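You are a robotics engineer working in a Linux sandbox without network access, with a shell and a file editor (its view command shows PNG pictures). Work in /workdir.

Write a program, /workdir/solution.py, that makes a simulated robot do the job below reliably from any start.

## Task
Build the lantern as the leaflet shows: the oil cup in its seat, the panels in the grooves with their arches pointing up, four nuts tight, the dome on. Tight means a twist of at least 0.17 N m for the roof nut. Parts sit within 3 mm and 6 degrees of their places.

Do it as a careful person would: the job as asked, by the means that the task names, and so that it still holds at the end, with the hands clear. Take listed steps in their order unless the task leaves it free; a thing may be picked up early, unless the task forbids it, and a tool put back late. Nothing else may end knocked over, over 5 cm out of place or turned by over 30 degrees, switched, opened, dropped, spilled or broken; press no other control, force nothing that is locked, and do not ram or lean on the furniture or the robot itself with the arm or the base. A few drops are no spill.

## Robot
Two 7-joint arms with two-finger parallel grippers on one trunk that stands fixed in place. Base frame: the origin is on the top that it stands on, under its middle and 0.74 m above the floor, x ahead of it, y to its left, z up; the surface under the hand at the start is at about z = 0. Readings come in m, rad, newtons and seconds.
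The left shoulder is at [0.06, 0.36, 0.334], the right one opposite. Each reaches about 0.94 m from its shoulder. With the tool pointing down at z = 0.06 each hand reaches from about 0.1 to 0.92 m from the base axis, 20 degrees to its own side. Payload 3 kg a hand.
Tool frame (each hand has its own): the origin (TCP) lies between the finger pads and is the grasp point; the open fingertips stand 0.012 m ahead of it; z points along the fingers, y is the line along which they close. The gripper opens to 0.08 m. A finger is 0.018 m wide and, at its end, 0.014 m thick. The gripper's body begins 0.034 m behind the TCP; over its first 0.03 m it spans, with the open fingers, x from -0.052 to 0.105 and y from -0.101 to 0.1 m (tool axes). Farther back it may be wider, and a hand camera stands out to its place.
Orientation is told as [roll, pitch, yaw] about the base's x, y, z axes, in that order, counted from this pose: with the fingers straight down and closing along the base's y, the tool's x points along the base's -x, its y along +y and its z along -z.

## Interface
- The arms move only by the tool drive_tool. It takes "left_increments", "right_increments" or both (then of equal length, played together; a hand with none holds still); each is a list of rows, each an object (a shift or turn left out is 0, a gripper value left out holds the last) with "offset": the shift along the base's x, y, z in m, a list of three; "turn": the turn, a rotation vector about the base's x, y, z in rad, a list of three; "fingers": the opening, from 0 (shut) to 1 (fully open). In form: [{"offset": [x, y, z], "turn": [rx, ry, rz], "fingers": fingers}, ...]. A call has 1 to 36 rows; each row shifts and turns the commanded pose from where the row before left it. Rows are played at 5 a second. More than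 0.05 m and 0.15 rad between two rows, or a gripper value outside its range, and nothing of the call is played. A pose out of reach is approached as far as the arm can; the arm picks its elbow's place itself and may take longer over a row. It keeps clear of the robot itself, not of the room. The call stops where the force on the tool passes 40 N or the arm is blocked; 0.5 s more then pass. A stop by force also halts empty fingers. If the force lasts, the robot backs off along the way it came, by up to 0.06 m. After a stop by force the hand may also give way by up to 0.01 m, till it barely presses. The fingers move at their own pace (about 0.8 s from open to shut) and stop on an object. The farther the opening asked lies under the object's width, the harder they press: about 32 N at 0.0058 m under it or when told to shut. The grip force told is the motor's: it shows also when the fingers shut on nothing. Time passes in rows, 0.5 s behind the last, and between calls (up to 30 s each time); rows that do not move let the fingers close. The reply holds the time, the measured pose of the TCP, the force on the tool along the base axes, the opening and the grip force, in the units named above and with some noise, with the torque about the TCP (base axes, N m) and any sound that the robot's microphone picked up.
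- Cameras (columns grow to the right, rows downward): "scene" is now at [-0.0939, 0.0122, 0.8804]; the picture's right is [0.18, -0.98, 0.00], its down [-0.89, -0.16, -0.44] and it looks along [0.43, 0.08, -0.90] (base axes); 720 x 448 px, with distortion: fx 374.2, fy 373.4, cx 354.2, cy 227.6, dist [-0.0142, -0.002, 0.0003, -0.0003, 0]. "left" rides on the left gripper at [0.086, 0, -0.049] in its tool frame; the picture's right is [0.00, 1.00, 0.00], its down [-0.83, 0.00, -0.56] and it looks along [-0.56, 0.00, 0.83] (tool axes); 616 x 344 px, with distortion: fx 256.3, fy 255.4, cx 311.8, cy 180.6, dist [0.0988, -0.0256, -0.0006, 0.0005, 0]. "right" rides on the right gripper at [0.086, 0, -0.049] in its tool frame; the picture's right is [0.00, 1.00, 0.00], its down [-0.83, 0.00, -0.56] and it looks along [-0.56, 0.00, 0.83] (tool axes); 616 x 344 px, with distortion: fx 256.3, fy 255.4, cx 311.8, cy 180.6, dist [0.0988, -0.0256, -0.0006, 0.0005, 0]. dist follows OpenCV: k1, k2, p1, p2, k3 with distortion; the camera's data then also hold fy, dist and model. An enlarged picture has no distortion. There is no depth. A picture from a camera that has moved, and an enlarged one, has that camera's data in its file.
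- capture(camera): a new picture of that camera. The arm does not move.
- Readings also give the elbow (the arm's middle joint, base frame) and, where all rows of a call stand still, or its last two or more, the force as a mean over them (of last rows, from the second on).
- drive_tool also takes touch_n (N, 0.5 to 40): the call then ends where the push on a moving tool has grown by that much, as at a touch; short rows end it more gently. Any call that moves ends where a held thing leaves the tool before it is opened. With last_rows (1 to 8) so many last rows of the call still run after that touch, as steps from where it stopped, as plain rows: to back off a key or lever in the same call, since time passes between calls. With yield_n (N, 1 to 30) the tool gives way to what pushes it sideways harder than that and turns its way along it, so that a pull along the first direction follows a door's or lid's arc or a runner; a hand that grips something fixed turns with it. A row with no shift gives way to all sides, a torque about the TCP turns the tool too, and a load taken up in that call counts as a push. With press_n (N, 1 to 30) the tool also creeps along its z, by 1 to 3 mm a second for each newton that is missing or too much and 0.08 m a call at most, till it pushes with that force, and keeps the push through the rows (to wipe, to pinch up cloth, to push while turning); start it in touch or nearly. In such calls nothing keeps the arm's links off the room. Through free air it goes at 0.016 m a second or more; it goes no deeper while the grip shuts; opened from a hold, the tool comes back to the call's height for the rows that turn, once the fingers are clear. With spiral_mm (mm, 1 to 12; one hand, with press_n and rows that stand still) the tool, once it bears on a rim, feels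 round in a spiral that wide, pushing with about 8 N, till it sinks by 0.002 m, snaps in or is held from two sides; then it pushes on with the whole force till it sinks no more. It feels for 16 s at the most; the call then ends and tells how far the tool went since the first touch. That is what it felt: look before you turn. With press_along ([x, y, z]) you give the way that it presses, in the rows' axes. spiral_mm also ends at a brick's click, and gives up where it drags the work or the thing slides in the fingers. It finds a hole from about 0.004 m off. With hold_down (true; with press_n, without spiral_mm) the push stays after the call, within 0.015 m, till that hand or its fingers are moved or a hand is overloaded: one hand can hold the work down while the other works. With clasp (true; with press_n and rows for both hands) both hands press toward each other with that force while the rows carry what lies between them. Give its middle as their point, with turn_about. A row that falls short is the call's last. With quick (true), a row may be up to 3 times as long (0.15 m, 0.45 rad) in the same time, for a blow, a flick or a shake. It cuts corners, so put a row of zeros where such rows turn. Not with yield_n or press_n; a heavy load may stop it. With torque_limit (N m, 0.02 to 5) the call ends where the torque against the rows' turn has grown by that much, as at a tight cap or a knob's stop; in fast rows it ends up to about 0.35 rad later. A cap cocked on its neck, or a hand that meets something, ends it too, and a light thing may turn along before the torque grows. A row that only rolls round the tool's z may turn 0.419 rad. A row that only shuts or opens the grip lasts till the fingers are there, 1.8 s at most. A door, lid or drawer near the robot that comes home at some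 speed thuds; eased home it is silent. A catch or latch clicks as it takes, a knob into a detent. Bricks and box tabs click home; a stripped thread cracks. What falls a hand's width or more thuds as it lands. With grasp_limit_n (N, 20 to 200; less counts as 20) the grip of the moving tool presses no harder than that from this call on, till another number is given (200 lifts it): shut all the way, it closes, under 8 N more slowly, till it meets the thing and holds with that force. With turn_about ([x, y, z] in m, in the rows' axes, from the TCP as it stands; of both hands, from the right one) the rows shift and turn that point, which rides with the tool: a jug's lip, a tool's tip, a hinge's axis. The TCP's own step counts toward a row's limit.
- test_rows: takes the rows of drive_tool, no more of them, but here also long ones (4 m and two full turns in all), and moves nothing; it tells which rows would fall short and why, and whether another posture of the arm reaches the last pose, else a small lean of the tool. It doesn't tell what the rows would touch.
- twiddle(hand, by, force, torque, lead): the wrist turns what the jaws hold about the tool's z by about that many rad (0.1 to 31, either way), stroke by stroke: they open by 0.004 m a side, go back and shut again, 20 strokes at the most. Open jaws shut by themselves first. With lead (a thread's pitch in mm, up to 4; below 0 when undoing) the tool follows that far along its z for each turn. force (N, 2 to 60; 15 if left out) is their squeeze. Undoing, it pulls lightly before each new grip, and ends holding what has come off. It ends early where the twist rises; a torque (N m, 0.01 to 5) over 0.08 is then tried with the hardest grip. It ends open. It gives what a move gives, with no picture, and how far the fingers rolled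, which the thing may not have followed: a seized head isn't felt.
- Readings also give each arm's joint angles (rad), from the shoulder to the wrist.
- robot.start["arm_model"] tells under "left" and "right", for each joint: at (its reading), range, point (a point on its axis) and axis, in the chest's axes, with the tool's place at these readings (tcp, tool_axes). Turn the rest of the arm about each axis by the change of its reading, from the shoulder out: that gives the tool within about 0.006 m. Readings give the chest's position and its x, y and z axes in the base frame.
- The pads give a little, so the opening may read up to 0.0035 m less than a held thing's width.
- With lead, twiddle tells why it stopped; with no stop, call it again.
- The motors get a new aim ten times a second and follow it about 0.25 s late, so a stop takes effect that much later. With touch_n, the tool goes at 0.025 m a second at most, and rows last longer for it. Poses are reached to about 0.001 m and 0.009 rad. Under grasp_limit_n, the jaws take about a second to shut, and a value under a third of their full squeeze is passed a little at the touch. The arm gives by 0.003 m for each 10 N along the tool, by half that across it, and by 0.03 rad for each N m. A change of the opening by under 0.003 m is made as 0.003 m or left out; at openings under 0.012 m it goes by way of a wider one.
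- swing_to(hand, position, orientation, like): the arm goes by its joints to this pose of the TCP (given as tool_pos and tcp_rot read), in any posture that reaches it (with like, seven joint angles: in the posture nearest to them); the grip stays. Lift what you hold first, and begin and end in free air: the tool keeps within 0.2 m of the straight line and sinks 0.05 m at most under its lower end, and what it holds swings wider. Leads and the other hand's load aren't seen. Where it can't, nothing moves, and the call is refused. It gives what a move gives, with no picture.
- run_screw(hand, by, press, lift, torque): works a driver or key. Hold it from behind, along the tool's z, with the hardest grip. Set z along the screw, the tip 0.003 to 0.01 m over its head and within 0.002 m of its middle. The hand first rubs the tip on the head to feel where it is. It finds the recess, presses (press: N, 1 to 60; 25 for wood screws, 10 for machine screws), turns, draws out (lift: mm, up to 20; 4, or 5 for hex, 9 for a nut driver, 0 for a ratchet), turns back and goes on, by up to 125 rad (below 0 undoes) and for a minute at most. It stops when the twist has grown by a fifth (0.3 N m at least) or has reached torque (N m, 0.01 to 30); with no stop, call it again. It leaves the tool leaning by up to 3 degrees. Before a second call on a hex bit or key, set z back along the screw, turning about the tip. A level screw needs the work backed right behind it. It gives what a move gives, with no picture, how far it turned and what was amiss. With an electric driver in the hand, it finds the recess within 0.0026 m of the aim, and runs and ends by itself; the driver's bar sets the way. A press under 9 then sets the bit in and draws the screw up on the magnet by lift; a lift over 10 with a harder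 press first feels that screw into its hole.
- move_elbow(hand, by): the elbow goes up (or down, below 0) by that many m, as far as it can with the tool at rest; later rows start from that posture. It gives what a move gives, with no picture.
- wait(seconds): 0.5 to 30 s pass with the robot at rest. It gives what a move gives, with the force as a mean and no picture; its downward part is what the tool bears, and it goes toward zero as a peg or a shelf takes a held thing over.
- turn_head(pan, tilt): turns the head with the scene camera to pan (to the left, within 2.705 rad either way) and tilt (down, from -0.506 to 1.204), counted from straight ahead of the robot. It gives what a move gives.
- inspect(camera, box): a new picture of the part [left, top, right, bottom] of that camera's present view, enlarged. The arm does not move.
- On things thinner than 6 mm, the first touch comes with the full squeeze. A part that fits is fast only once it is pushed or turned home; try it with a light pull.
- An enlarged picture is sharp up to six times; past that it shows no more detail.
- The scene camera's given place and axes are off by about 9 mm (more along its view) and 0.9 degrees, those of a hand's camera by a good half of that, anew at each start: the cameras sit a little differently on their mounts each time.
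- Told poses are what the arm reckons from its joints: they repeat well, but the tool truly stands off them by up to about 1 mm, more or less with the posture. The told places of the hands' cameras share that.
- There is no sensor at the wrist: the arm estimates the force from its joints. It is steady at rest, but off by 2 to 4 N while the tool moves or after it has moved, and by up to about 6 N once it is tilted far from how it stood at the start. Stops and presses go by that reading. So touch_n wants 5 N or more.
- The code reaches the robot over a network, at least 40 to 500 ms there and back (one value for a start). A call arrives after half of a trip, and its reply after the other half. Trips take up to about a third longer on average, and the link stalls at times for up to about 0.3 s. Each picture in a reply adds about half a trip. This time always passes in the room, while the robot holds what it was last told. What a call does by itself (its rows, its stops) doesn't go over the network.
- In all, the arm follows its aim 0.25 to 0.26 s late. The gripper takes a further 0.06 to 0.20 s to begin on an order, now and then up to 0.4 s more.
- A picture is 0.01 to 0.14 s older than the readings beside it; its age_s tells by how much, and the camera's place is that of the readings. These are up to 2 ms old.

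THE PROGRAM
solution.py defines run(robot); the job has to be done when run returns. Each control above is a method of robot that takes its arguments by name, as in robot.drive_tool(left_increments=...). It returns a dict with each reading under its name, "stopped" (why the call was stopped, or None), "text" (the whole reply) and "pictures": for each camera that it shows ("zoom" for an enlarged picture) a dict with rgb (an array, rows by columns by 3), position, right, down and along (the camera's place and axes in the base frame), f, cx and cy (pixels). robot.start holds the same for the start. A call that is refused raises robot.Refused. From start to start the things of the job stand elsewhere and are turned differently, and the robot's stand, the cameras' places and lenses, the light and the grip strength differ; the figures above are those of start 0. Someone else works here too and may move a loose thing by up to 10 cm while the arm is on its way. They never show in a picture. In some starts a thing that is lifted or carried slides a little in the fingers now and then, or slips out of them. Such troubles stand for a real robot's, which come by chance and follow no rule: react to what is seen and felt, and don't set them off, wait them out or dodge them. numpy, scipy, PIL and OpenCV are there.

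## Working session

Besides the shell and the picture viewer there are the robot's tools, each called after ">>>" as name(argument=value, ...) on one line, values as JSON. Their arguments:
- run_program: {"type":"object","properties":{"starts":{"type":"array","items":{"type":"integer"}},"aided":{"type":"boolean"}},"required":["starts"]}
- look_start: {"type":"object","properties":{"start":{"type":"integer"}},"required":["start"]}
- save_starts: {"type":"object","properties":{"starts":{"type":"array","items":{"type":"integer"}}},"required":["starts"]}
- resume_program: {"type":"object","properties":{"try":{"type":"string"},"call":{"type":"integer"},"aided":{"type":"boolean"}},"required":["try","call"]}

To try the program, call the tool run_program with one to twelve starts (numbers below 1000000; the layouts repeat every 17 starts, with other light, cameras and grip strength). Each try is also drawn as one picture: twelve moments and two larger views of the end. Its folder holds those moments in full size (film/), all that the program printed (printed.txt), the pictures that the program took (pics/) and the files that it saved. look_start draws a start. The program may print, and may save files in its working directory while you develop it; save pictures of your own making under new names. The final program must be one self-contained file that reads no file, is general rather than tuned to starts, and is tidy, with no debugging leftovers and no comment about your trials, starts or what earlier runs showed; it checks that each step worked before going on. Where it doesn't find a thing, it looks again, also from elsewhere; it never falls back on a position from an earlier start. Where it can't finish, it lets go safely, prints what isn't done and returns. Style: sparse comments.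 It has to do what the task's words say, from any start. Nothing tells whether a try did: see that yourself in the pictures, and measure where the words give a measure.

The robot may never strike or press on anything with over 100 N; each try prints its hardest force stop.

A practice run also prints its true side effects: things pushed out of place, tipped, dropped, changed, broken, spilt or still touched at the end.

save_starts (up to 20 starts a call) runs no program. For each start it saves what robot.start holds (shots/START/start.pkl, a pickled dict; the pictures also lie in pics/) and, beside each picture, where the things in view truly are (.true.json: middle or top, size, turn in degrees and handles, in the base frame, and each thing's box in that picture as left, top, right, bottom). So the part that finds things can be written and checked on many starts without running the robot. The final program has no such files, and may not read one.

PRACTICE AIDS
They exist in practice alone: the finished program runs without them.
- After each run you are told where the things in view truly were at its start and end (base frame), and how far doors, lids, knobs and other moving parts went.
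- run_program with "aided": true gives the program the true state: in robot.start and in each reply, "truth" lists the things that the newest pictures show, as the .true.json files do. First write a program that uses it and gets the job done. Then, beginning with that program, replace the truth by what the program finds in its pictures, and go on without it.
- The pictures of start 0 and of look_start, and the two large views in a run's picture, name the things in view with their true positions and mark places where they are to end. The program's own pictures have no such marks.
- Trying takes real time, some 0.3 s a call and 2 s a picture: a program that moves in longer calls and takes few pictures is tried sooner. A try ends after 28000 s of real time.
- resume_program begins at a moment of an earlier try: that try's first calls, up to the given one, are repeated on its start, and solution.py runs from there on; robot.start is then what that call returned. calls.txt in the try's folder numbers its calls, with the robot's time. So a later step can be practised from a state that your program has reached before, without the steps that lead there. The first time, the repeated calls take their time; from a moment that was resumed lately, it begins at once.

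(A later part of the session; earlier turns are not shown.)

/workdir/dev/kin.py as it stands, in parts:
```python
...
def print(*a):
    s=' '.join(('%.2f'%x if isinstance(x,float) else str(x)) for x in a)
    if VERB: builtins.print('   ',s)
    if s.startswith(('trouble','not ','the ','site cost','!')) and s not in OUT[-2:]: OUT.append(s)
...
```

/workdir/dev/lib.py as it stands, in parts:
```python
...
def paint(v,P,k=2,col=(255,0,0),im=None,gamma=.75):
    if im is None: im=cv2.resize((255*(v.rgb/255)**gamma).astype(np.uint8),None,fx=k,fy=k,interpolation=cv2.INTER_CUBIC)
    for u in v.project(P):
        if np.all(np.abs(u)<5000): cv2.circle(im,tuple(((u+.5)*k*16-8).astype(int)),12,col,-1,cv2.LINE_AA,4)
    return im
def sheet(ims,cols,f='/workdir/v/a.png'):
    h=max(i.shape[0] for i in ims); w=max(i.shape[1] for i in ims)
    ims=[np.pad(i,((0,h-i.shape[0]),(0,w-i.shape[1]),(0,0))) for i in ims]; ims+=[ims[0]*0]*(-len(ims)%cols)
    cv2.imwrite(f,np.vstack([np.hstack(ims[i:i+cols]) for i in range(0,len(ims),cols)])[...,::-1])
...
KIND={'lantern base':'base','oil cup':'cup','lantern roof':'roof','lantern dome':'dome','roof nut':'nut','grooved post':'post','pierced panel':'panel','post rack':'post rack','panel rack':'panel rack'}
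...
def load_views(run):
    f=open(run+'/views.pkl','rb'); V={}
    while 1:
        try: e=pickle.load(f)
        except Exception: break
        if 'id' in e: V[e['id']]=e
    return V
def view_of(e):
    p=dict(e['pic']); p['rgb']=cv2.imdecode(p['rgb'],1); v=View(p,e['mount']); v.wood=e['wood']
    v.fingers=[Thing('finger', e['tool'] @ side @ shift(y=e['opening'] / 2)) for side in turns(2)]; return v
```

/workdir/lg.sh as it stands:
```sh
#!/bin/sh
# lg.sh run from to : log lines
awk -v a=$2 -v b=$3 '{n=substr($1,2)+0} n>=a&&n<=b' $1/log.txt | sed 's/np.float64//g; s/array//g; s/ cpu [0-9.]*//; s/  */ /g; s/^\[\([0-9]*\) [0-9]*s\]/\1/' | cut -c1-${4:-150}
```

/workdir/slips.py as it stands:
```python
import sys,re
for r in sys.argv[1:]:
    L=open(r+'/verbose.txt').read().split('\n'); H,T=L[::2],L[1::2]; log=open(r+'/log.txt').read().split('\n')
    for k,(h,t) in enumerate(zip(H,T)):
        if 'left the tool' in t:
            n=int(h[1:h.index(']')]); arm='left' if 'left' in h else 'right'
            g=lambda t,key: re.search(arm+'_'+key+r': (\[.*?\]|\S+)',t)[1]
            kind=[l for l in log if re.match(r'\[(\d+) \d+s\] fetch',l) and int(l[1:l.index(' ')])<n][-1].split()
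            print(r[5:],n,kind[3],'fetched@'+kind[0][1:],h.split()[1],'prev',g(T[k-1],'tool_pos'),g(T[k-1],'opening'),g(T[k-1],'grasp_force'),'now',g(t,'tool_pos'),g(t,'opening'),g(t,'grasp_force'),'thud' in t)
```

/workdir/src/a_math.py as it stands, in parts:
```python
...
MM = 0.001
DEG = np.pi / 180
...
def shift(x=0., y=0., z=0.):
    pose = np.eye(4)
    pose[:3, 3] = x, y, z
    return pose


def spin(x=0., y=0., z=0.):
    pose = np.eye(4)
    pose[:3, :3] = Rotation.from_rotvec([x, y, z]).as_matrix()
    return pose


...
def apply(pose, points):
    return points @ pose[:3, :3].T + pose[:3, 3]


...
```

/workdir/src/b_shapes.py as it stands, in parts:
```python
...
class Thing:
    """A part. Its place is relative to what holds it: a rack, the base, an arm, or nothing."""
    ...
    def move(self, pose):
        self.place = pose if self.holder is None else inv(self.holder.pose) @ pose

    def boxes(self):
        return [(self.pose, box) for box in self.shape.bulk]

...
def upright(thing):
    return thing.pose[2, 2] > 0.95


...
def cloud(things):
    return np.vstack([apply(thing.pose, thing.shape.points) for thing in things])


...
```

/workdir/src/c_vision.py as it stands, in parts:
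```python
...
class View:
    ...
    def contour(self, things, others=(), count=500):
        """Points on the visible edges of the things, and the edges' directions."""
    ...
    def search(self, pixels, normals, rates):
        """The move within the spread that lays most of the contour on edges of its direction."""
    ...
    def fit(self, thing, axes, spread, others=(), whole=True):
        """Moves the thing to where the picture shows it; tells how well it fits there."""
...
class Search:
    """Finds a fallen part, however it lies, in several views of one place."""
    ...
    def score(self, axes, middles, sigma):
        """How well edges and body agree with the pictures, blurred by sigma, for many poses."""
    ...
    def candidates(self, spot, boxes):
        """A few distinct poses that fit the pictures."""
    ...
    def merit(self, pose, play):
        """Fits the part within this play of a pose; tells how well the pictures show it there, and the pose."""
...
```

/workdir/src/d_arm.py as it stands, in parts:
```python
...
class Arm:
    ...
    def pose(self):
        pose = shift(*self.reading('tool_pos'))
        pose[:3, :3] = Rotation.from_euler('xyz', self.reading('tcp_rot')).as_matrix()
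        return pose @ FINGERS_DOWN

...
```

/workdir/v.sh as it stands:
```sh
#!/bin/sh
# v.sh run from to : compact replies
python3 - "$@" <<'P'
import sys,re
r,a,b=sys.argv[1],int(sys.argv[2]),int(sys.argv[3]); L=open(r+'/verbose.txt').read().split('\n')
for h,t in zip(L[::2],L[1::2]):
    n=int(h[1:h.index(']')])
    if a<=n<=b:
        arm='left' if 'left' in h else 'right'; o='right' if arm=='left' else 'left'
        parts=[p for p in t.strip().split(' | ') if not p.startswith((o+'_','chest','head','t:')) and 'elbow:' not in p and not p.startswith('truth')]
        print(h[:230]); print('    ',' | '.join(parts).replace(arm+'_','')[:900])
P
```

View /workdir/v/a.png

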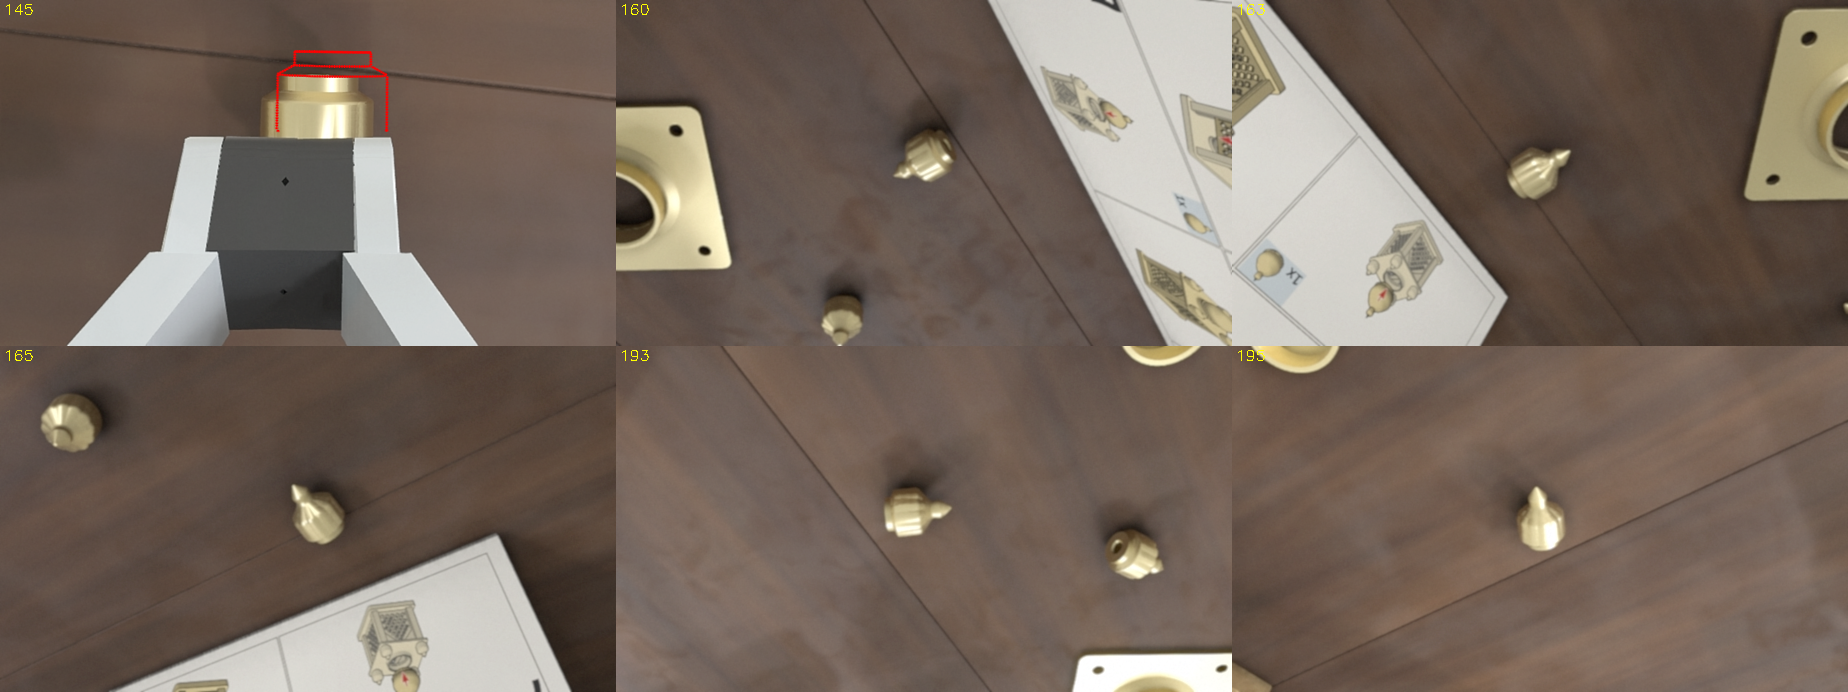

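```bash
cd /workdir; sed -i 's/\] fetch/] take/' slips.py; cat > dev/bench.py <<'EOF'
import os; os.environ['OMP_NUM_THREADS']=os.environ['OPENBLAS_NUM_THREADS']='1'
exec(open('/workdir/dev/lib.py').read())
import re; cv2.setNumThreads(1)
MID={'base':9,'cup':13,'roof':9,'dome':39,'nut':16.7,'post':57.5,'panel':45.5}
def cases(run):
    V=load_views(run); kind=None; out=[]
    lay=eval(open(run+'/states.txt').readline().split(' ',1)[1]) if os.path.exists(run+'/states.txt') else None
    for l in open(run+'/log.txt'):
        m=re.search(r'\] seek (\w+)',l)
        if m: kind=m[1]
        m=re.search(r'candidates \(array\(\[(.*?)\]\), \[(.*?)\]',l)
        if m and m[2]:
            ids=eval('[%s]'%m[2]); st=V[ids[0]]['state']; known=[Thing(k,p) for k,p,h in st]
            T=[t for i in ids for t in V[i]['truth'] if KIND.get(t['name'])==kind and all(norm(apply(u.pose,np.array([0,0,MID[kind]*MM]))-t['centre'])>.012 for u in known if u.kind==kind)]
            spot=np.array(eval('[%s]'%m[1])); T=min(T,key=lambda t:norm(t['centre']-spot)) if T else None
            out.append(dict(run=run,kind=kind,spot=spot,ids=ids,E=[V[i] for i in ids],known=known,truth=T,fix=[(np.array(p),b) for p,b in lay['fix']],leaflet=[Thing('leaflet',np.array(p)) for p in lay['leaflet']]))
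    return out
def err(c,P):
    t=c['truth']; ce=apply(P,np.array([0,0,MID[c['kind']]*MM])); ti=np.arccos(np.clip(P[2,2],-1,1))/DEG
    if t is None: return 'no truth at %s'%(ce*1000).round(),False
    e=(ce-t['centre'])/MM; return 'err %s tilt %.0f/%d z %.0f'%(e.round(1),ti,t['tilt'],t['centre'][2]*1000),norm(e)<5 and abs(ti-t['tilt'])<9
def setup(c):
    views=[view_of(e) for e in c['E']]; part=Thing(c['kind']); boxes=c['fix']+[b for t in c['known'] for b in t.boxes()]
    return views,part,c['known']+c['leaflet'],boxes
EOF
cat > /tmp/t.py <<'EOF'
exec(open('/workdir/dev/bench.py').read())
C=cases('runs/032_start1')+cases('runs/032_start3')
for c in C: print(c['kind'],c['ids'],c['truth'] and (c['truth']['centre'],c['truth']['tilt'],c['truth']['yaw']))
c=C[2]; views,part,known,boxes=setup(c); s=Search(views,part,known); t=c['truth']
P=shift(*t['centre'][:2])@spin(z=t['yaw']*DEG)@shift(-.0167,0,.0132)@spin(y=93*DEG); m,P=s.merit(P,.003); print(m,err(c,P))
Q=s.candidates(c['spot'],boxes)[0]; print(s.merit(Q,.002)[0],err(c,Q))
for X in (P,Q):
    for sg in (6,3,1): print(sg,np.round([s.score((X@spin(z=a))[None,:3,:3],apply(X,s.middle)[None],sg*MM)[0] for a in np.arange(8)*.4],2))
EOF
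python3 /tmp/t.py
```

```text
roof [66, 68, 71] ([0.301, -0.041, 0.009], 0, 150.0)
roof [96, 98, 101] ([0.301, -0.041, 0.009], 0, 150.0)
nut [160, 163, 165] ([0.46, -0.103, 0.012], 93, -175.0)
nut [193, 195, 198] ([0.249, 0.189, 0.012], 90, 66.0)
nut [217, 219, 222] ([0.249, 0.189, 0.012], 90, 66.0)
nut [241, 243, 246] ([0.249, 0.189, 0.012], 90, 66.0)
nut [266, 268, 271] ([0.249, 0.189, 0.012], 90, 66.0)
nut [292, 294, 296] ([0.249, 0.189, 0.012], 90, 66.0)
nut [316, 318, 321] ([0.249, 0.189, 0.012], 90, 66.0)
nut [340, 342, 345] ([0.249, 0.189, 0.012], 90, 66.0)
nut [124, 126, 128] ([0.384, -0.269, 0.011], 123, -116.0)
nut [576, 578, 580] ([0.384, -0.269, 0.011], 123, -116.0)
nut [599, 601, 603] ([0.384, -0.269, 0.011], 123, -116.0)
nut [736, 738, 740] ([0.308, 0.029, 0.12], 123, -96.0)
nut [743, 745, 747] ([0.308, 0.029, 0.12], 123, -96.0)
nut [750, 752, 754] ([0.308, 0.029, 0.12], 123, -96.0)
nut [757, 759, 762] ([0.308, 0.029, 0.12], 123, -96.0)
nut [793, 795, 797] ([0.308, 0.029, 0.12], 123, -96.0)
nut [800, 802, 804] ([0.308, 0.029, 0.12], 123, -96.0)
nut [830, 832, 834] ([0.386, -0.06, 0.126], 0, 43.0)
0.6817738761626545 ('err [-0.7 -1.   0.9] tilt 92/93 z 12', np.True_)
0.6265165115089026 ('err [5.3 0.3 6.4] tilt 6/93 z 12', np.False_)
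6 [0.24 0.24 0.36 0.22 0.41 0.53 0.35 0.34]
3 [1.61 1.59 1.66 1.55 1.71 1.82 1.73 1.67]
1 [2.26 2.17 2.23 2.24 2.08 2.29 2.22 2.23]
6 [1.73 1.35 1.35 1.36 1.26 1.15 1.26 1.38]
3 [2.86 2.54 2.51 2.54 2.48 2.36 2.39 2.55]
1 [2.88 2.62 2.67 2.69 2.58 2.5  2.6  2.7 ]
```

```bash
cd /workdir; cat > /tmp/t.py <<'EOF'
exec(open('/workdir/dev/bench.py').read())
# nut and dome fits with and without inner edges, on recorded views
import collections
R=collections.defaultdict(list); ims=[]
for run in ('runs/032_start4','runs/032_start3','runs/032_start5'):
    V=load_views(run)
    for l in open(run+'/log.txt'):
        m=re.search(r'fit v(\d+) (nut|dome)(\*?) ',l)
        if not m or int(m[1]) not in V: continue
        e=V.pop(int(m[1])); v=view_of(e); known=[Thing(k,p) for k,p,h in e['state']]; kind=m[2]
        L=[t for t in known if t.kind==kind]; t=min(L,key=lambda t:norm(t.pose[:3,3]-e['tool'][:3,3]+[0,0,.04])); T=[u for u in e['truth'] if KIND.get(u['name'])==kind]
        if not T: continue
        u=min(T,key=lambda u:norm(u['centre']-t.pose[:3,3])); b=t.pose; sh=t.shape.sharp.copy(); row=[]
        for smooth in (0,1):
            t.shape.sharp=sh&(not smooth); t.move(b)
            s=v.fit(t,e['tool'],[.001,.0006,0,.003,.003,0],known) if m[3] else v.fit(t,shift(*cloud([t]).mean(0)),[.008,.008,0,0,0,.1*(not upright(t))],known)
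            row+=[s,norm(apply(t.pose,np.array([0,0,MID[kind]*MM]))-u['centre'])/MM]
            if smooth and len(ims)<40 and kind=='nut': ims.append(paint(v,v.contour([t],known,150)[0],k=1))
        t.shape.sharp=sh; R[kind,m[3],bool(upright(t)),bool(t.pose[2,3]>.1)].append(row)
for k,r in R.items(): r=np.array(r); print(k,len(r),'med',np.median(r,0),'min/max',r[:,0].min().round(2),r[:,1].max().round(1),r[:,2].min().round(2),r[:,3].max().round(1))
sheet([ims[k] for k in (1,2,6,7,26,27)],3)
EOF
python3 /tmp/t.py
```

```text
('nut', '', False, False) 43 med [0.52 1.39 0.56 1.44] min/max 0.32 11.5 0.26 19.7
('nut', '*', False, False) 6 med [0.42 1.57 0.44 2.05] min/max 0.21 2.3 0.23 2.8
('nut', '*', True, False) 11 med [0.45 1.1  0.5  1.12] min/max 0.18 5.8 0.18 5.7
('nut', '', True, False) 31 med [0.6  1.62 0.65 1.62] min/max 0.23 8.6 0.25 8.6
('nut', '*', True, True) 16 med [0.49 2.22 0.5  2.38] min/max 0.32 11.4 0.34 11.4
('nut', '', True, True) 10 med [0.59 2.17 0.64 2.25] min/max 0.21 33.2 0.21 33.6
('dome', '', True, False) 2 med [0.66 1.96 0.62 1.84] min/max 0.65 2.1 0.6 2.0
('dome', '*', True, True) 2 med [0.55 1.22 0.58 1.16] min/max 0.51 1.5 0.53 1.5
('dome', '', True, True) 1 med [0.58 0.92 0.59 0.78] min/max 0.58 0.9 0.59 0.8
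```

View /workdir/v/a.png

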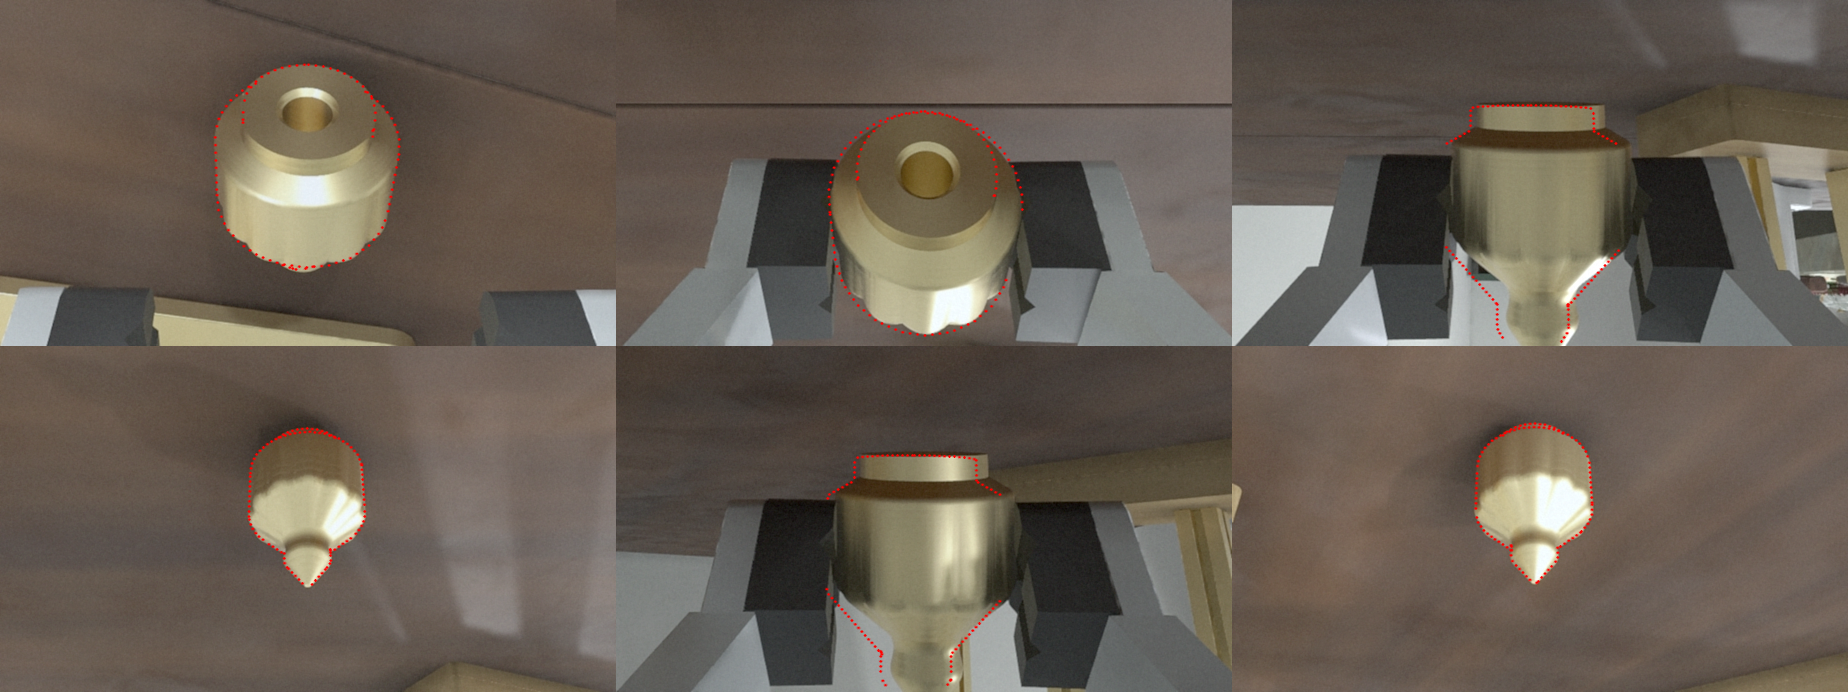

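```bash
cd /workdir; (./lg.sh runs/032_start3 603 628; ./lg.sh runs/032_start3 720 722; ./lg.sh runs/032_start3 804 838) | grep -v "choose ('p\|recover\|make_room\|stand_up\|release\|  candidates" | awk '/merit/{m++; if(m>1) next} /candidates/{m=0} {print}' | cut -c1-140; ./lg.sh runs/032_start3 232 240; ./v.sh runs/032_start3 238 239 | cut -c1-420
```

```text
603 candidates (([ 0.39, -0.27, 0.01]), [599, 601, 603])
603 merit 0.64 [ 386. -269. 18.] tilt 11 err [ 1.9 -0.3 7.3] 0.0 tilt 11.4/123
603 choose ('nut', 1.46, 'left', ([ 1.02, 0.77, 0.11, 1.6 , -0.4 , 0.73, -1.75]), 'pinch 0 tilt 12')
603 approach nut 
606 fit v606 nut 0.34 mv [ 0.4 -1. 0. ] [0. 0. 0.] err [ 2.2 -1.3 7.5] 0.0 tilt 11.6/123
608 fit v608 nut 0.27 mv [ 0.1 -0.2 0. ] [0. 0. 0.] err [ 2.3 -1.4 7.5] 0.0 tilt 11.6/123
608 take nut 
616 insert left nut 
617 fit v617 nut* 0.39 mv [ 0.6 -0.6 -0. ] [ 0. 0. -0.] err [-3.5 3.5 7.3] 0.0 tilt 0.1/112
617 fit v617 nut* 0.46 mv [ 5.3 -6.4 3. ] [-11.5 -8.9 0. ] err [-1.4 1.1 5.8] 0.0 tilt 14.6/112
617 fit v617 nut* 0.39 mv [ 0.6 -0. -5.3] [-2. -1.6 0. ] err [ -3.9 4.7 -10. ] 0.0 tilt 2.6/112
617 fit v617 base 0.54 mv [1. 1.6 0. ] [0. 0. 0.7] err [-0.7 -2.9 0. ] 0.6 tilt 0.0/0
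619 fit v619 nut* 0.33 mv [-1.3 0.2 0. ] [-0. 0. 0.] err [-6. 0.7 7. ] 0.0 tilt 0.3/112
619 fit v619 nut* 0.37 mv [ 3.3 -0.5 1.6] [-0.7 -9.9 -0. ] err [-4.3 0.2 4.4] 0.0 tilt 9.8/112
619 fit v619 nut* 0.18 mv [ 0.4 0.1 -4.6] [-0.5 -7.8 -0. ] err [-6.6 0.7 -9.7] 0.0 tilt 7.7/112
619 fit v619 roof 0.58 mv [-1.4 0.1 0. ] [ 0. 0. -0.7] err [-1.3 0.2 0. ] 0.1 tilt 0.0/0
625 STOP drive_tool stopped in row 3 (left hand): it sank and bears again, or is held from two sides; the commanded pose is now the measured
625 ## nut left [-4.6 -3.3 3.3] [-0.9 0.2 0.8]
625 screw left nut 
722 fit v722 base 0.33 mv [ 4. -5.1 0. ] [ 0. 0. -3.4] err [1.3 7. 0. ] 1.1 tilt 0.0/0
722 fit v722 nut 0.17 mv [-0. -0.1 -7.8] [0. 0. 0.] err [-24.2 18.7 -3.1] 0.0 tilt 0.0/123
722 fit v722 nut 0.21 mv [ 1.1 -2.3 0. ] [0. 0. 0.] err [-23.1 16.4 4.7] 0.0 tilt 0.0/123
722 ## trouble: the nut is not seen in its place
804 candidates (([ 0.32, -0.07, 0.01]), [800, 802, 804])
804 merit 0.57 [348. -60. 125.] tilt 1 err [-1. -2. -0.4] 0.0 tilt 0.6/0
804 choose ('nut', inf)
804 choose ('nut', 2.08, 'left', ([ 1.49, 0.06, -0.57, 2.44, 0.81, 0.57, 1.44]), 'pinch 0 tilt 25')
804 approach nut 
806 fit v806 nut 0.41 mv [-0.8 0.8 0. ] [0. 0. 0.] err [-1.7 -1.2 -0.4] 0.0 tilt 0.6/0
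808 fit v808 nut 0.45 mv [-0.3 -0.2 0. ] [0. 0. 0.] err [-2.1 -1.4 -0.4] 0.0 tilt 0.6/0
808 take nut 
814 STOP drive_tool stopped in row 2 (left hand): the held thing left the tool; the commanded pose is now the measured one
814 HEARD drive_tool thud
814 ## trouble: stopped in row 2 (left hand): the held thing left the tool; the commanded pose is now the measured one
816 seek nut
834 candidates (([ 0.34, -0.08, 0.01]), [830, 832, 834])
834 merit 0.66 [ 346. -116. 15.] tilt 156 err [ -4. 17.1 -111.4] 0.0 tilt 155.5/0
834 choose ('nut', inf)
834 choose ('nut', 5.3)
834 lay_down nut 
834 choose ('nut', 4.0, 'left', ([ 0.54, 0.65, 0.6 , 1.88, -0.59, 1.17, -3.28]), 'pinch 1 tilt 23')
834 approach nut 
836 STOP swing_to stopped (left hand): the force on the tool passed its limit at 40 N (the readings are from after the stop); the commanded 
836 ## trouble: stopped (left hand): the force on the tool passed its limit at 40 N (the readings are from after the stop); the commanded po
837 choose ('nut', inf)
837 choose ('nut', 5.3)
837 lay_down nut 
837 choose ('nut', 4.0, 'left', ([ 0.53, 0.66, 0.62, 1.88, -0.61, 1.17, -3.28]), 'pinch 1 tilt 23')
837 approach nut 
838 STOP swing_to stopped (left hand): the force on the tool passed its limit at 40 N (the readings are from after the stop); the commanded 
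838 ## trouble: stopped (left hand): the force on the tool passed its limit at 40 N (the readings are from after the stop); the commanded po
233 fit v233 post 0.76 mv [0.5 0. 0. ] [ 0. -0.2 -0.1] err [-0.6 0.8 -0.5] 0.0 tilt 0.2/0
233 take post 
239 ## trouble: the right hand fell short of its goal
239 recover post
[238] drive_tool {'right_increments': '4 rows sum [ 0.  0. 16.] [0. 0. 0.] []'} 
     tool_pos: [0.1906, 0.2155, 0.1167] | tcp_rot: [-0.002, 0.204, -0.379] | contact_force: [-1.2, 0.4, -1.0] | wrist_torque: [-0.13, -0.04, -0.21] | opening: 0.0138 | grasp_force: 42.6 | joint angles: [0.993, 0.459, 0.325, 2.089, 0.108, 0.6, 1.574] | right joints allow a turn about the tool's z of: [0.698, -5.934]
[239] drive_tool {'right_increments': '4 rows sum [  0.   0. 115.] [0. 0. 0.] []'} 
     tool_pos: [0.1911, 0.215, 0.2267] | tcp_rot: [-0.002, 0.204, -0.379] | contact_force: [0.3, -0.9, -0.3] | wrist_torque: [0.23, 0.16, -0.11] | opening: 0.0138 | grasp_force: 43.2 | joint angles: [0.96, 0.253, 0.356, 2.054, 0.155, 0.834, 1.58] | right hand out of reach, approached as far as the arm can: row 4 (row 4: the arm would meet the other arm; short by 0.005 m and 0.0 rad) | right joints allow a turn about 
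```

```bash
cd /workdir; pkill -f kin.py; tail -5 /tmp/kin1.txt; wc -l src/*; cat src/a_math.py src/b_shapes.py
```

```text
43 OK 65s 414 site cost 1.72 | !moved nut [ 0.38 -0.38] | !moved nut [ 0.34 -0.09]
44 OK 55s 422 site cost 2.10 | !moved nut [ 0.32 -0.18]
42 OK 232s 494 site cost 2.81 | !drag [-1. -1.] | !moved nut [ 0.17 -0.23] | !anyhow | !moved nut [ 0.38 -0.35] | !moved nut [ 0.33 -0.46] | !moved nut [ 0.45 -0.14] | !moved nut [0.57 0.13] | !moved nut [0.49 0.08]
46 OK 56s 450 site cost 2.08 | !moved nut [ 0.37 -0.42] | !moved nut [ 0.43 -0.24] | !moved nut [ 0.46 -0.3 ]
45 OK 217s 409 site cost 4.33 | !moved nut [ 0.35 -0.15] | !dear post 3.52
   69 src/a_math.py
  185 src/b_shapes.py
  356 src/c_vision.py
  304 src/d_arm.py
  152 src/e_cell.py
  349 src/f_job.py
  358 src/g_job.py
 1773 total
"""Builds the lantern: oil cup, posts, panels, roof, nuts, dome.

Poses are 4 x 4 matrices in the base frame. Parts are found and measured by fitting their
shapes to the hand cameras' pictures; arm, grasp and posture are chosen with a collision model.
"""
from collections import namedtuple

import cv2
import numpy as np
from numpy.linalg import inv, norm
from scipy.ndimage import map_coordinates
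from scipy.sparse.csgraph import dijkstra
from scipy.spatial import ConvexHull
from scipy.spatial.distance import cdist
from scipy.spatial.transform import Rotation

MM = 0.001
DEG = np.pi / 180
SAME = np.eye(4)
FINGERS_DOWN = np.diag([-1., 1., -1., 1.])
RANDOM = np.random.default_rng(0)


class Trouble(Exception):
    """A step did not go as it should."""


def shift(x=0., y=0., z=0.):
    pose = np.eye(4)
    pose[:3, 3] = x, y, z
    return pose


def spin(x=0., y=0., z=0.):
    pose = np.eye(4)
    pose[:3, :3] = Rotation.from_rotvec([x, y, z]).as_matrix()
    return pose


def frame(position, axes):
    pose = shift(*position)
    pose[:3, :3] = Rotation.from_matrix(np.transpose(axes)).as_matrix()
    return pose


def apply(pose, points):
    return points @ pose[:3, :3].T + pose[:3, 3]


def unit(vectors):
    return vectors / np.maximum(norm(vectors, axis=-1, keepdims=True), 1e-12)


def gap(start, goal):
    """Shift and rotation vector that lead from one pose to another."""
    turn = goal[..., :3, :3] @ np.swapaxes(start[..., :3, :3], -1, -2)
    return goal[..., :3, 3] - start[..., :3, 3], Rotation.from_matrix(turn).as_rotvec()


def heading(vector):
    return np.arctan2(vector[1], vector[0])


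def tilt_of(tools):
    return np.arccos(np.clip(-tools[..., 2, 2], -1, 1))


def turns(count):
    return [spin(z=2 * np.pi * k / count) for k in range(count)]


# ---------------------------------------------------------------- shapes (given in mm)

def circle(count=24):
    angle = np.arange(count) * 2 * np.pi / count
    return np.c_[np.cos(angle), np.sin(angle)] * 2 / (1 + np.cos(np.pi / count))


def oblong(x=1., y=1., corner=0.):
    """Outline with these half widths and rounded corners."""
    steps = np.linspace(0, np.pi / 2, 5) if corner else np.zeros(1)
    signs = (1, 1), (-1, 1), (-1, -1), (1, -1)
    return np.array([(sx * (x - corner) + corner * np.cos(a), sy * (y - corner) + corner * np.sin(a))
                     for k, (sx, sy) in enumerate(signs) for a in steps + k * np.pi / 2])


def slab(outline, low, high, place=SAME):
    return outline, [(0, low), (1, low), (1, high), (0, high)], place


def pit(outline, size, top, depth, x, y):
    return outline, [(1.2 * size, top), (size, top), (size, top - depth)], shift(x * MM, y * MM)


class Shape:
    """Edges and convex pieces of lofts: outlines scaled along a profile of (scale, z)."""

    def __init__(self, *lofts, bulk=()):
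        edges, self.pieces = [], []
        for outline, profile, place in lofts:
            rings = apply(place, MM * np.array([np.c_[outline * s, [z] * len(outline)] for s, z in profile]))
            ahead = np.roll(rings, -1, 1)
            faces = unit(np.cross((ahead - rings)[1:] + (ahead - rings)[:-1], np.diff(rings, axis=0)))
            edges.append(np.stack([rings[1:-1], ahead[1:-1], faces[:-1], faces[1:]], 2))
            edges.append(np.stack([rings[:-1], rings[1:], faces, np.roll(faces, 1, 1)], 2))
            self.pieces += [np.vstack(rings[k:k + 2]) for k in range(len(profile) - 1)
                            if profile[k + 1][1] > profile[k][1]]
        self.edges = np.vstack([part.reshape(-1, 4, 3) for part in edges])
        self.sharp = np.sum(self.edges[:, 2] * self.edges[:, 3], 1) < np.cos(33 * DEG)
        self.planes = [np.unique(ConvexHull(piece).equations.round(6), axis=0) for piece in self.pieces]
        self.points = np.vstack(self.pieces)
        # Rounded boxes for collision checks: half widths, corner radius, bottom, top.
        self.bulk = MM * np.array(bulk, float).reshape(-1, 5)


CORNERS = [(-41, -41), (41, -41), (41, 41), (-41, 41)]
GROOVED = np.array([(-7, -7), (7, -7), (7, -1.8), (3.3, -1.8), (3.3, 1.8), (7, 1.8), (7, 7), (1.8, 7),
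                    (1.8, 3.3), (-1.8, 3.3), (-1.8, 7), (-7, 7)])
PANE = np.array([(-35, 0), (35, 0), (37, 4), (37, 91), (-37, 91), (-37, 4)])
DIAMOND = np.array([(4, 0), (0, 4), (-4, 0), (0, -4)])
FOOT = oblong(), [(0, 0), (2.85, 0), (4.35, 1.5), (4.35, 11)], SAME
STUD = circle(16), [(3, 103), (3, 114), (2, 115), (0, 115)], SAME
SHAPES = {
    'base': Shape(slab(oblong(55, 55, 6.4), 0, 13),
                  (circle(), [(14.7, 13), (14.7, 18), (12.4, 18), (12.4, 13)], SAME),
                  *[pit(oblong(), 4.75, 13, 10, *corner) for corner in CORNERS],
                  bulk=[(55, 55, 7, 0, 13), (15, 15, 15, 0, 18)]),
    'cup': Shape((circle(), [(0, 0), (8.5, 0), (10.9, 1.6), (10.9, 7.2), (18.7, 13.9), (20, 26.4), (17.7, 26.4),
                             (17, 15)], SAME), bulk=[(20, 20, 20, 0, 30)]),
    'post': Shape(FOOT, slab(GROOVED, 11, 103), STUD, bulk=[(7, 7, 0, 0, 103), (3, 3, 3, 0, 115)]),
    'post ends': Shape(FOOT, STUD),
    'piercings': Shape(*[(DIAMOND, [(1.2, 1.2), (1, 1.2), (1, -1.2), (1.2, -1.2)],
                          shift(6.06 * MM * column, 0, (80 - 8.37 * row) * MM) @ spin(x=90 * DEG))
                         for row in range(6, 9) for column in (-4, -3, -2, 2, 3, 4) if (row + column) % 2 == 0],
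                       slab(PANE, -1.2, 1.2, spin(x=90 * DEG))),
    'panel': Shape(slab(PANE, -1.2, 1.2, spin(x=90 * DEG)), bulk=[(37, 2, 0, 0, 91)]),
    'roof': Shape(slab(oblong(55, 55, 6.4), 0, 3.2),
                  (circle(32), [(33, 3.2), (27, 9.2), (27, 17.7), (24.8, 17.7), (24.8, 9)], SAME),
                  *[pit(circle(12), 3.85, 3.2, 3, *corner) for corner in CORNERS],
                  bulk=[(55, 55, 7, 0, 3), (27, 27, 27, 0, 18)]),
    'nut': Shape((circle(), [(0, 0), (8.6, 0), (8.6, 3), (12.3, 5), (12.2, 17), (4.7, 25), (4.7, 28),
                             (0.5, 34), (0, 34)], SAME), bulk=[(12.5, 12.5, 12.5, 0, 33.5)]),
    'dome': Shape((circle(), [(0, 0), (23, 0), (23, 7), (27.3, 7), (27.3, 9), (25, 10.5), (27.9, 18), (28.6, 23),
                              (27.6, 28.5), (20.8, 40), (17.4, 44), (5, 52.5), (5, 54), (7.5, 57), (7.5, 66), (2, 70),
                              (0.6, 78), (0, 78)], SAME),
                  bulk=[(28.5, 28.5, 28.5, 0, 45), (8, 8, 8, 0, 78)]),
    'post rack': Shape(slab(oblong(100, 25), 0, 17), bulk=[(100, 25, 0, 0, 17)]),
    'panel rack': Shape(slab(oblong(50, 75), 0, 22), bulk=[(50, 75, 0, 0, 22)]),
    'leaflet': Shape(slab(np.array([(0, 0), (193, 0), (96.5, 265)]), 0, 420, spin(x=90 * DEG))),
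    'finger': Shape(slab(oblong(9.5, 7.5), -8, 12, shift(y=7 * MM)), slab(oblong(11, 11), -36, -8, shift(y=17 * MM))),
}
RACKED = {'post rack': ('post', [shift(x * MM, 0, 6 * MM) for x in (-78, -26, 26, 78)]),
          'panel rack': ('panel', [shift(0, y * MM, 6 * MM) for y in (-60, -20, 20, 60)])}
# Where the parts belong in the base's frame.
PLACES = {'cup': [shift(z=13 * MM) @ yaw for yaw in turns(24)],
          'post': [side @ shift(-41 * MM, -41 * MM, 2 * MM) for side in turns(4)],
          'panel': [side @ shift(0, -41 * MM, 13 * MM) @ flip for side in turns(4) for flip in turns(2)],
          'roof': [shift(z=105 * MM) @ yaw for yaw in turns(4)],
          'nut': [side @ shift(-41 * MM, -41 * MM, 108 * MM) @ yaw for side in turns(4) for yaw in turns(24)],
          'dome': [shift(z=116 * MM) @ yaw for yaw in turns(24)]}
GROOVE_TOPS = MM * np.array([(5, 0, 103), (0, 5, 103)])
LANTERN = 0.055, 0.055, 0, 0, 0.145
ROUND = 'cup', 'nut', 'dome'


def grounded(kind, pose):
    """The same attitude of a part, standing on the table over the origin."""
    points = apply(pose, SHAPES[kind].points)
    return shift(*-(points.min(0) + points.max(0))[:2] / 2, -points[:, 2].min()) @ pose


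LYING = {kind: grounded(kind, spin(y=tilt * DEG) @ spin(z=roll * DEG)) for kind, tilt, roll in (
    ('cup', 84, 0), ('post', 90, 0), ('panel', 90, 90), ('nut', 93, 0), ('dome', 100, 0))}
# The turns about its axis after which a part is taken for the same.
SPINS = {'post': turns(4), 'panel': turns(2), 'roof': turns(4), **dict.fromkeys(ROUND, turns(24))}
# What tells a part's head from its foot, and the turns that leave the rest of it much the same.
MARKS = {'post': ('post ends', [shift(z=0.057) @ spin(y=angle) @ shift(z=-0.057) for angle in (0, np.pi)]),
         'panel': ('piercings', [shift(z=0.0455) @ spin(y=angle) @ shift(z=-0.0455) for angle in (0, np.pi)])}
# Edges of a pad of the open hand in the tool frame; they tell how the camera sits on its mount.
PAD_EDGES = MM * np.array([
    (7.8, 49.5, 11.6, 7.5, 41.1, 11.7), (9.8, 49.1, 8, 9.7, 49.2, -3),
    (9.2, 47.6, -5.5, -1.8, 47.7, -5.5), (-2.5, 40, 12.8, -6.3, 39.9, 11.7),
    (-7.5, 39.9, 9.6, -8.1, 40, 6.2), (-7.7, 39.8, 0.6, -7.7, 39.9, -4.4),
    (-7.6, 47.5, -5.1, -7.5, 42, -5)]).reshape(-1, 2, 3)


class Thing:
    """A part. Its place is relative to what holds it: a rack, the base, an arm, or nothing."""

    def __init__(self, kind, place=SAME, holder=None):
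        self.kind, self.shape, self.load, self.holder = kind, SHAPES[kind], [], None
        self.attach(holder, place)
        if kind in RACKED:
            content, slots = RACKED[kind]
            for slot in slots:
                Thing(content, slot, self)

    @property
    def pose(self):
        return self.place if self.holder is None else self.holder.pose @ self.place

    def attach(self, holder, place):
        if self.holder is not None:
            self.holder.load.remove(self)
        if holder is not None:
            holder.load.append(self)
        self.holder, self.place = holder, place

    def move(self, pose):
        self.place = pose if self.holder is None else inv(self.holder.pose) @ pose

    def boxes(self):
        return [(self.pose, box) for box in self.shape.bulk]

    def family(self):
        return [self] + [member for thing in self.load for member in thing.family()]


def upright(thing):
    return thing.pose[2, 2] > 0.95


def vacant(places, holder, thing):
    """Those of a holder's places that no other thing of this kind takes."""
    others = [other for other in holder.load if other.kind == thing.kind and other is not thing]
    return [place for place in places if all(norm((place - other.place)[:2, 3]) > 0.02 for other in others)]


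def cloud(things):
    return np.vstack([apply(thing.pose, thing.shape.points) for thing in things])


def box_gaps(points, pose, box):
    """How far points lie beside and over or under a rounded box."""
    x, y, corner, low, high = box
    a, b, c = (pose[:3, :3].T @ (points - pose[:3, 3]).reshape(-1, 3).T).reshape(3, *points.shape[:-1])
    side = np.hypot(np.maximum(abs(a) - (x - corner), 0), np.maximum(abs(b) - (y - corner), 0)) - corner
    return np.maximum(side, 0), np.maximum(np.maximum(low - c, c - high), 0)


def distance(points, boxes):
    nearest = np.full(points.shape[:-1], np.inf)
    for pose, box in boxes:
        nearest = np.minimum(nearest, np.hypot(*box_gaps(points, pose, box)))
    return nearest


def height(points, boxes):
    """Height of the table, or of the upright boxes, at these places."""
    tops = np.zeros(points.shape[:-1])
    for pose, box in boxes:
        if pose[2, 2] > 0.95:
            tops = np.maximum(tops, (box_gaps(points, pose, box)[0] == 0) * (pose[2, 3] + box[4]))
    return tops
```

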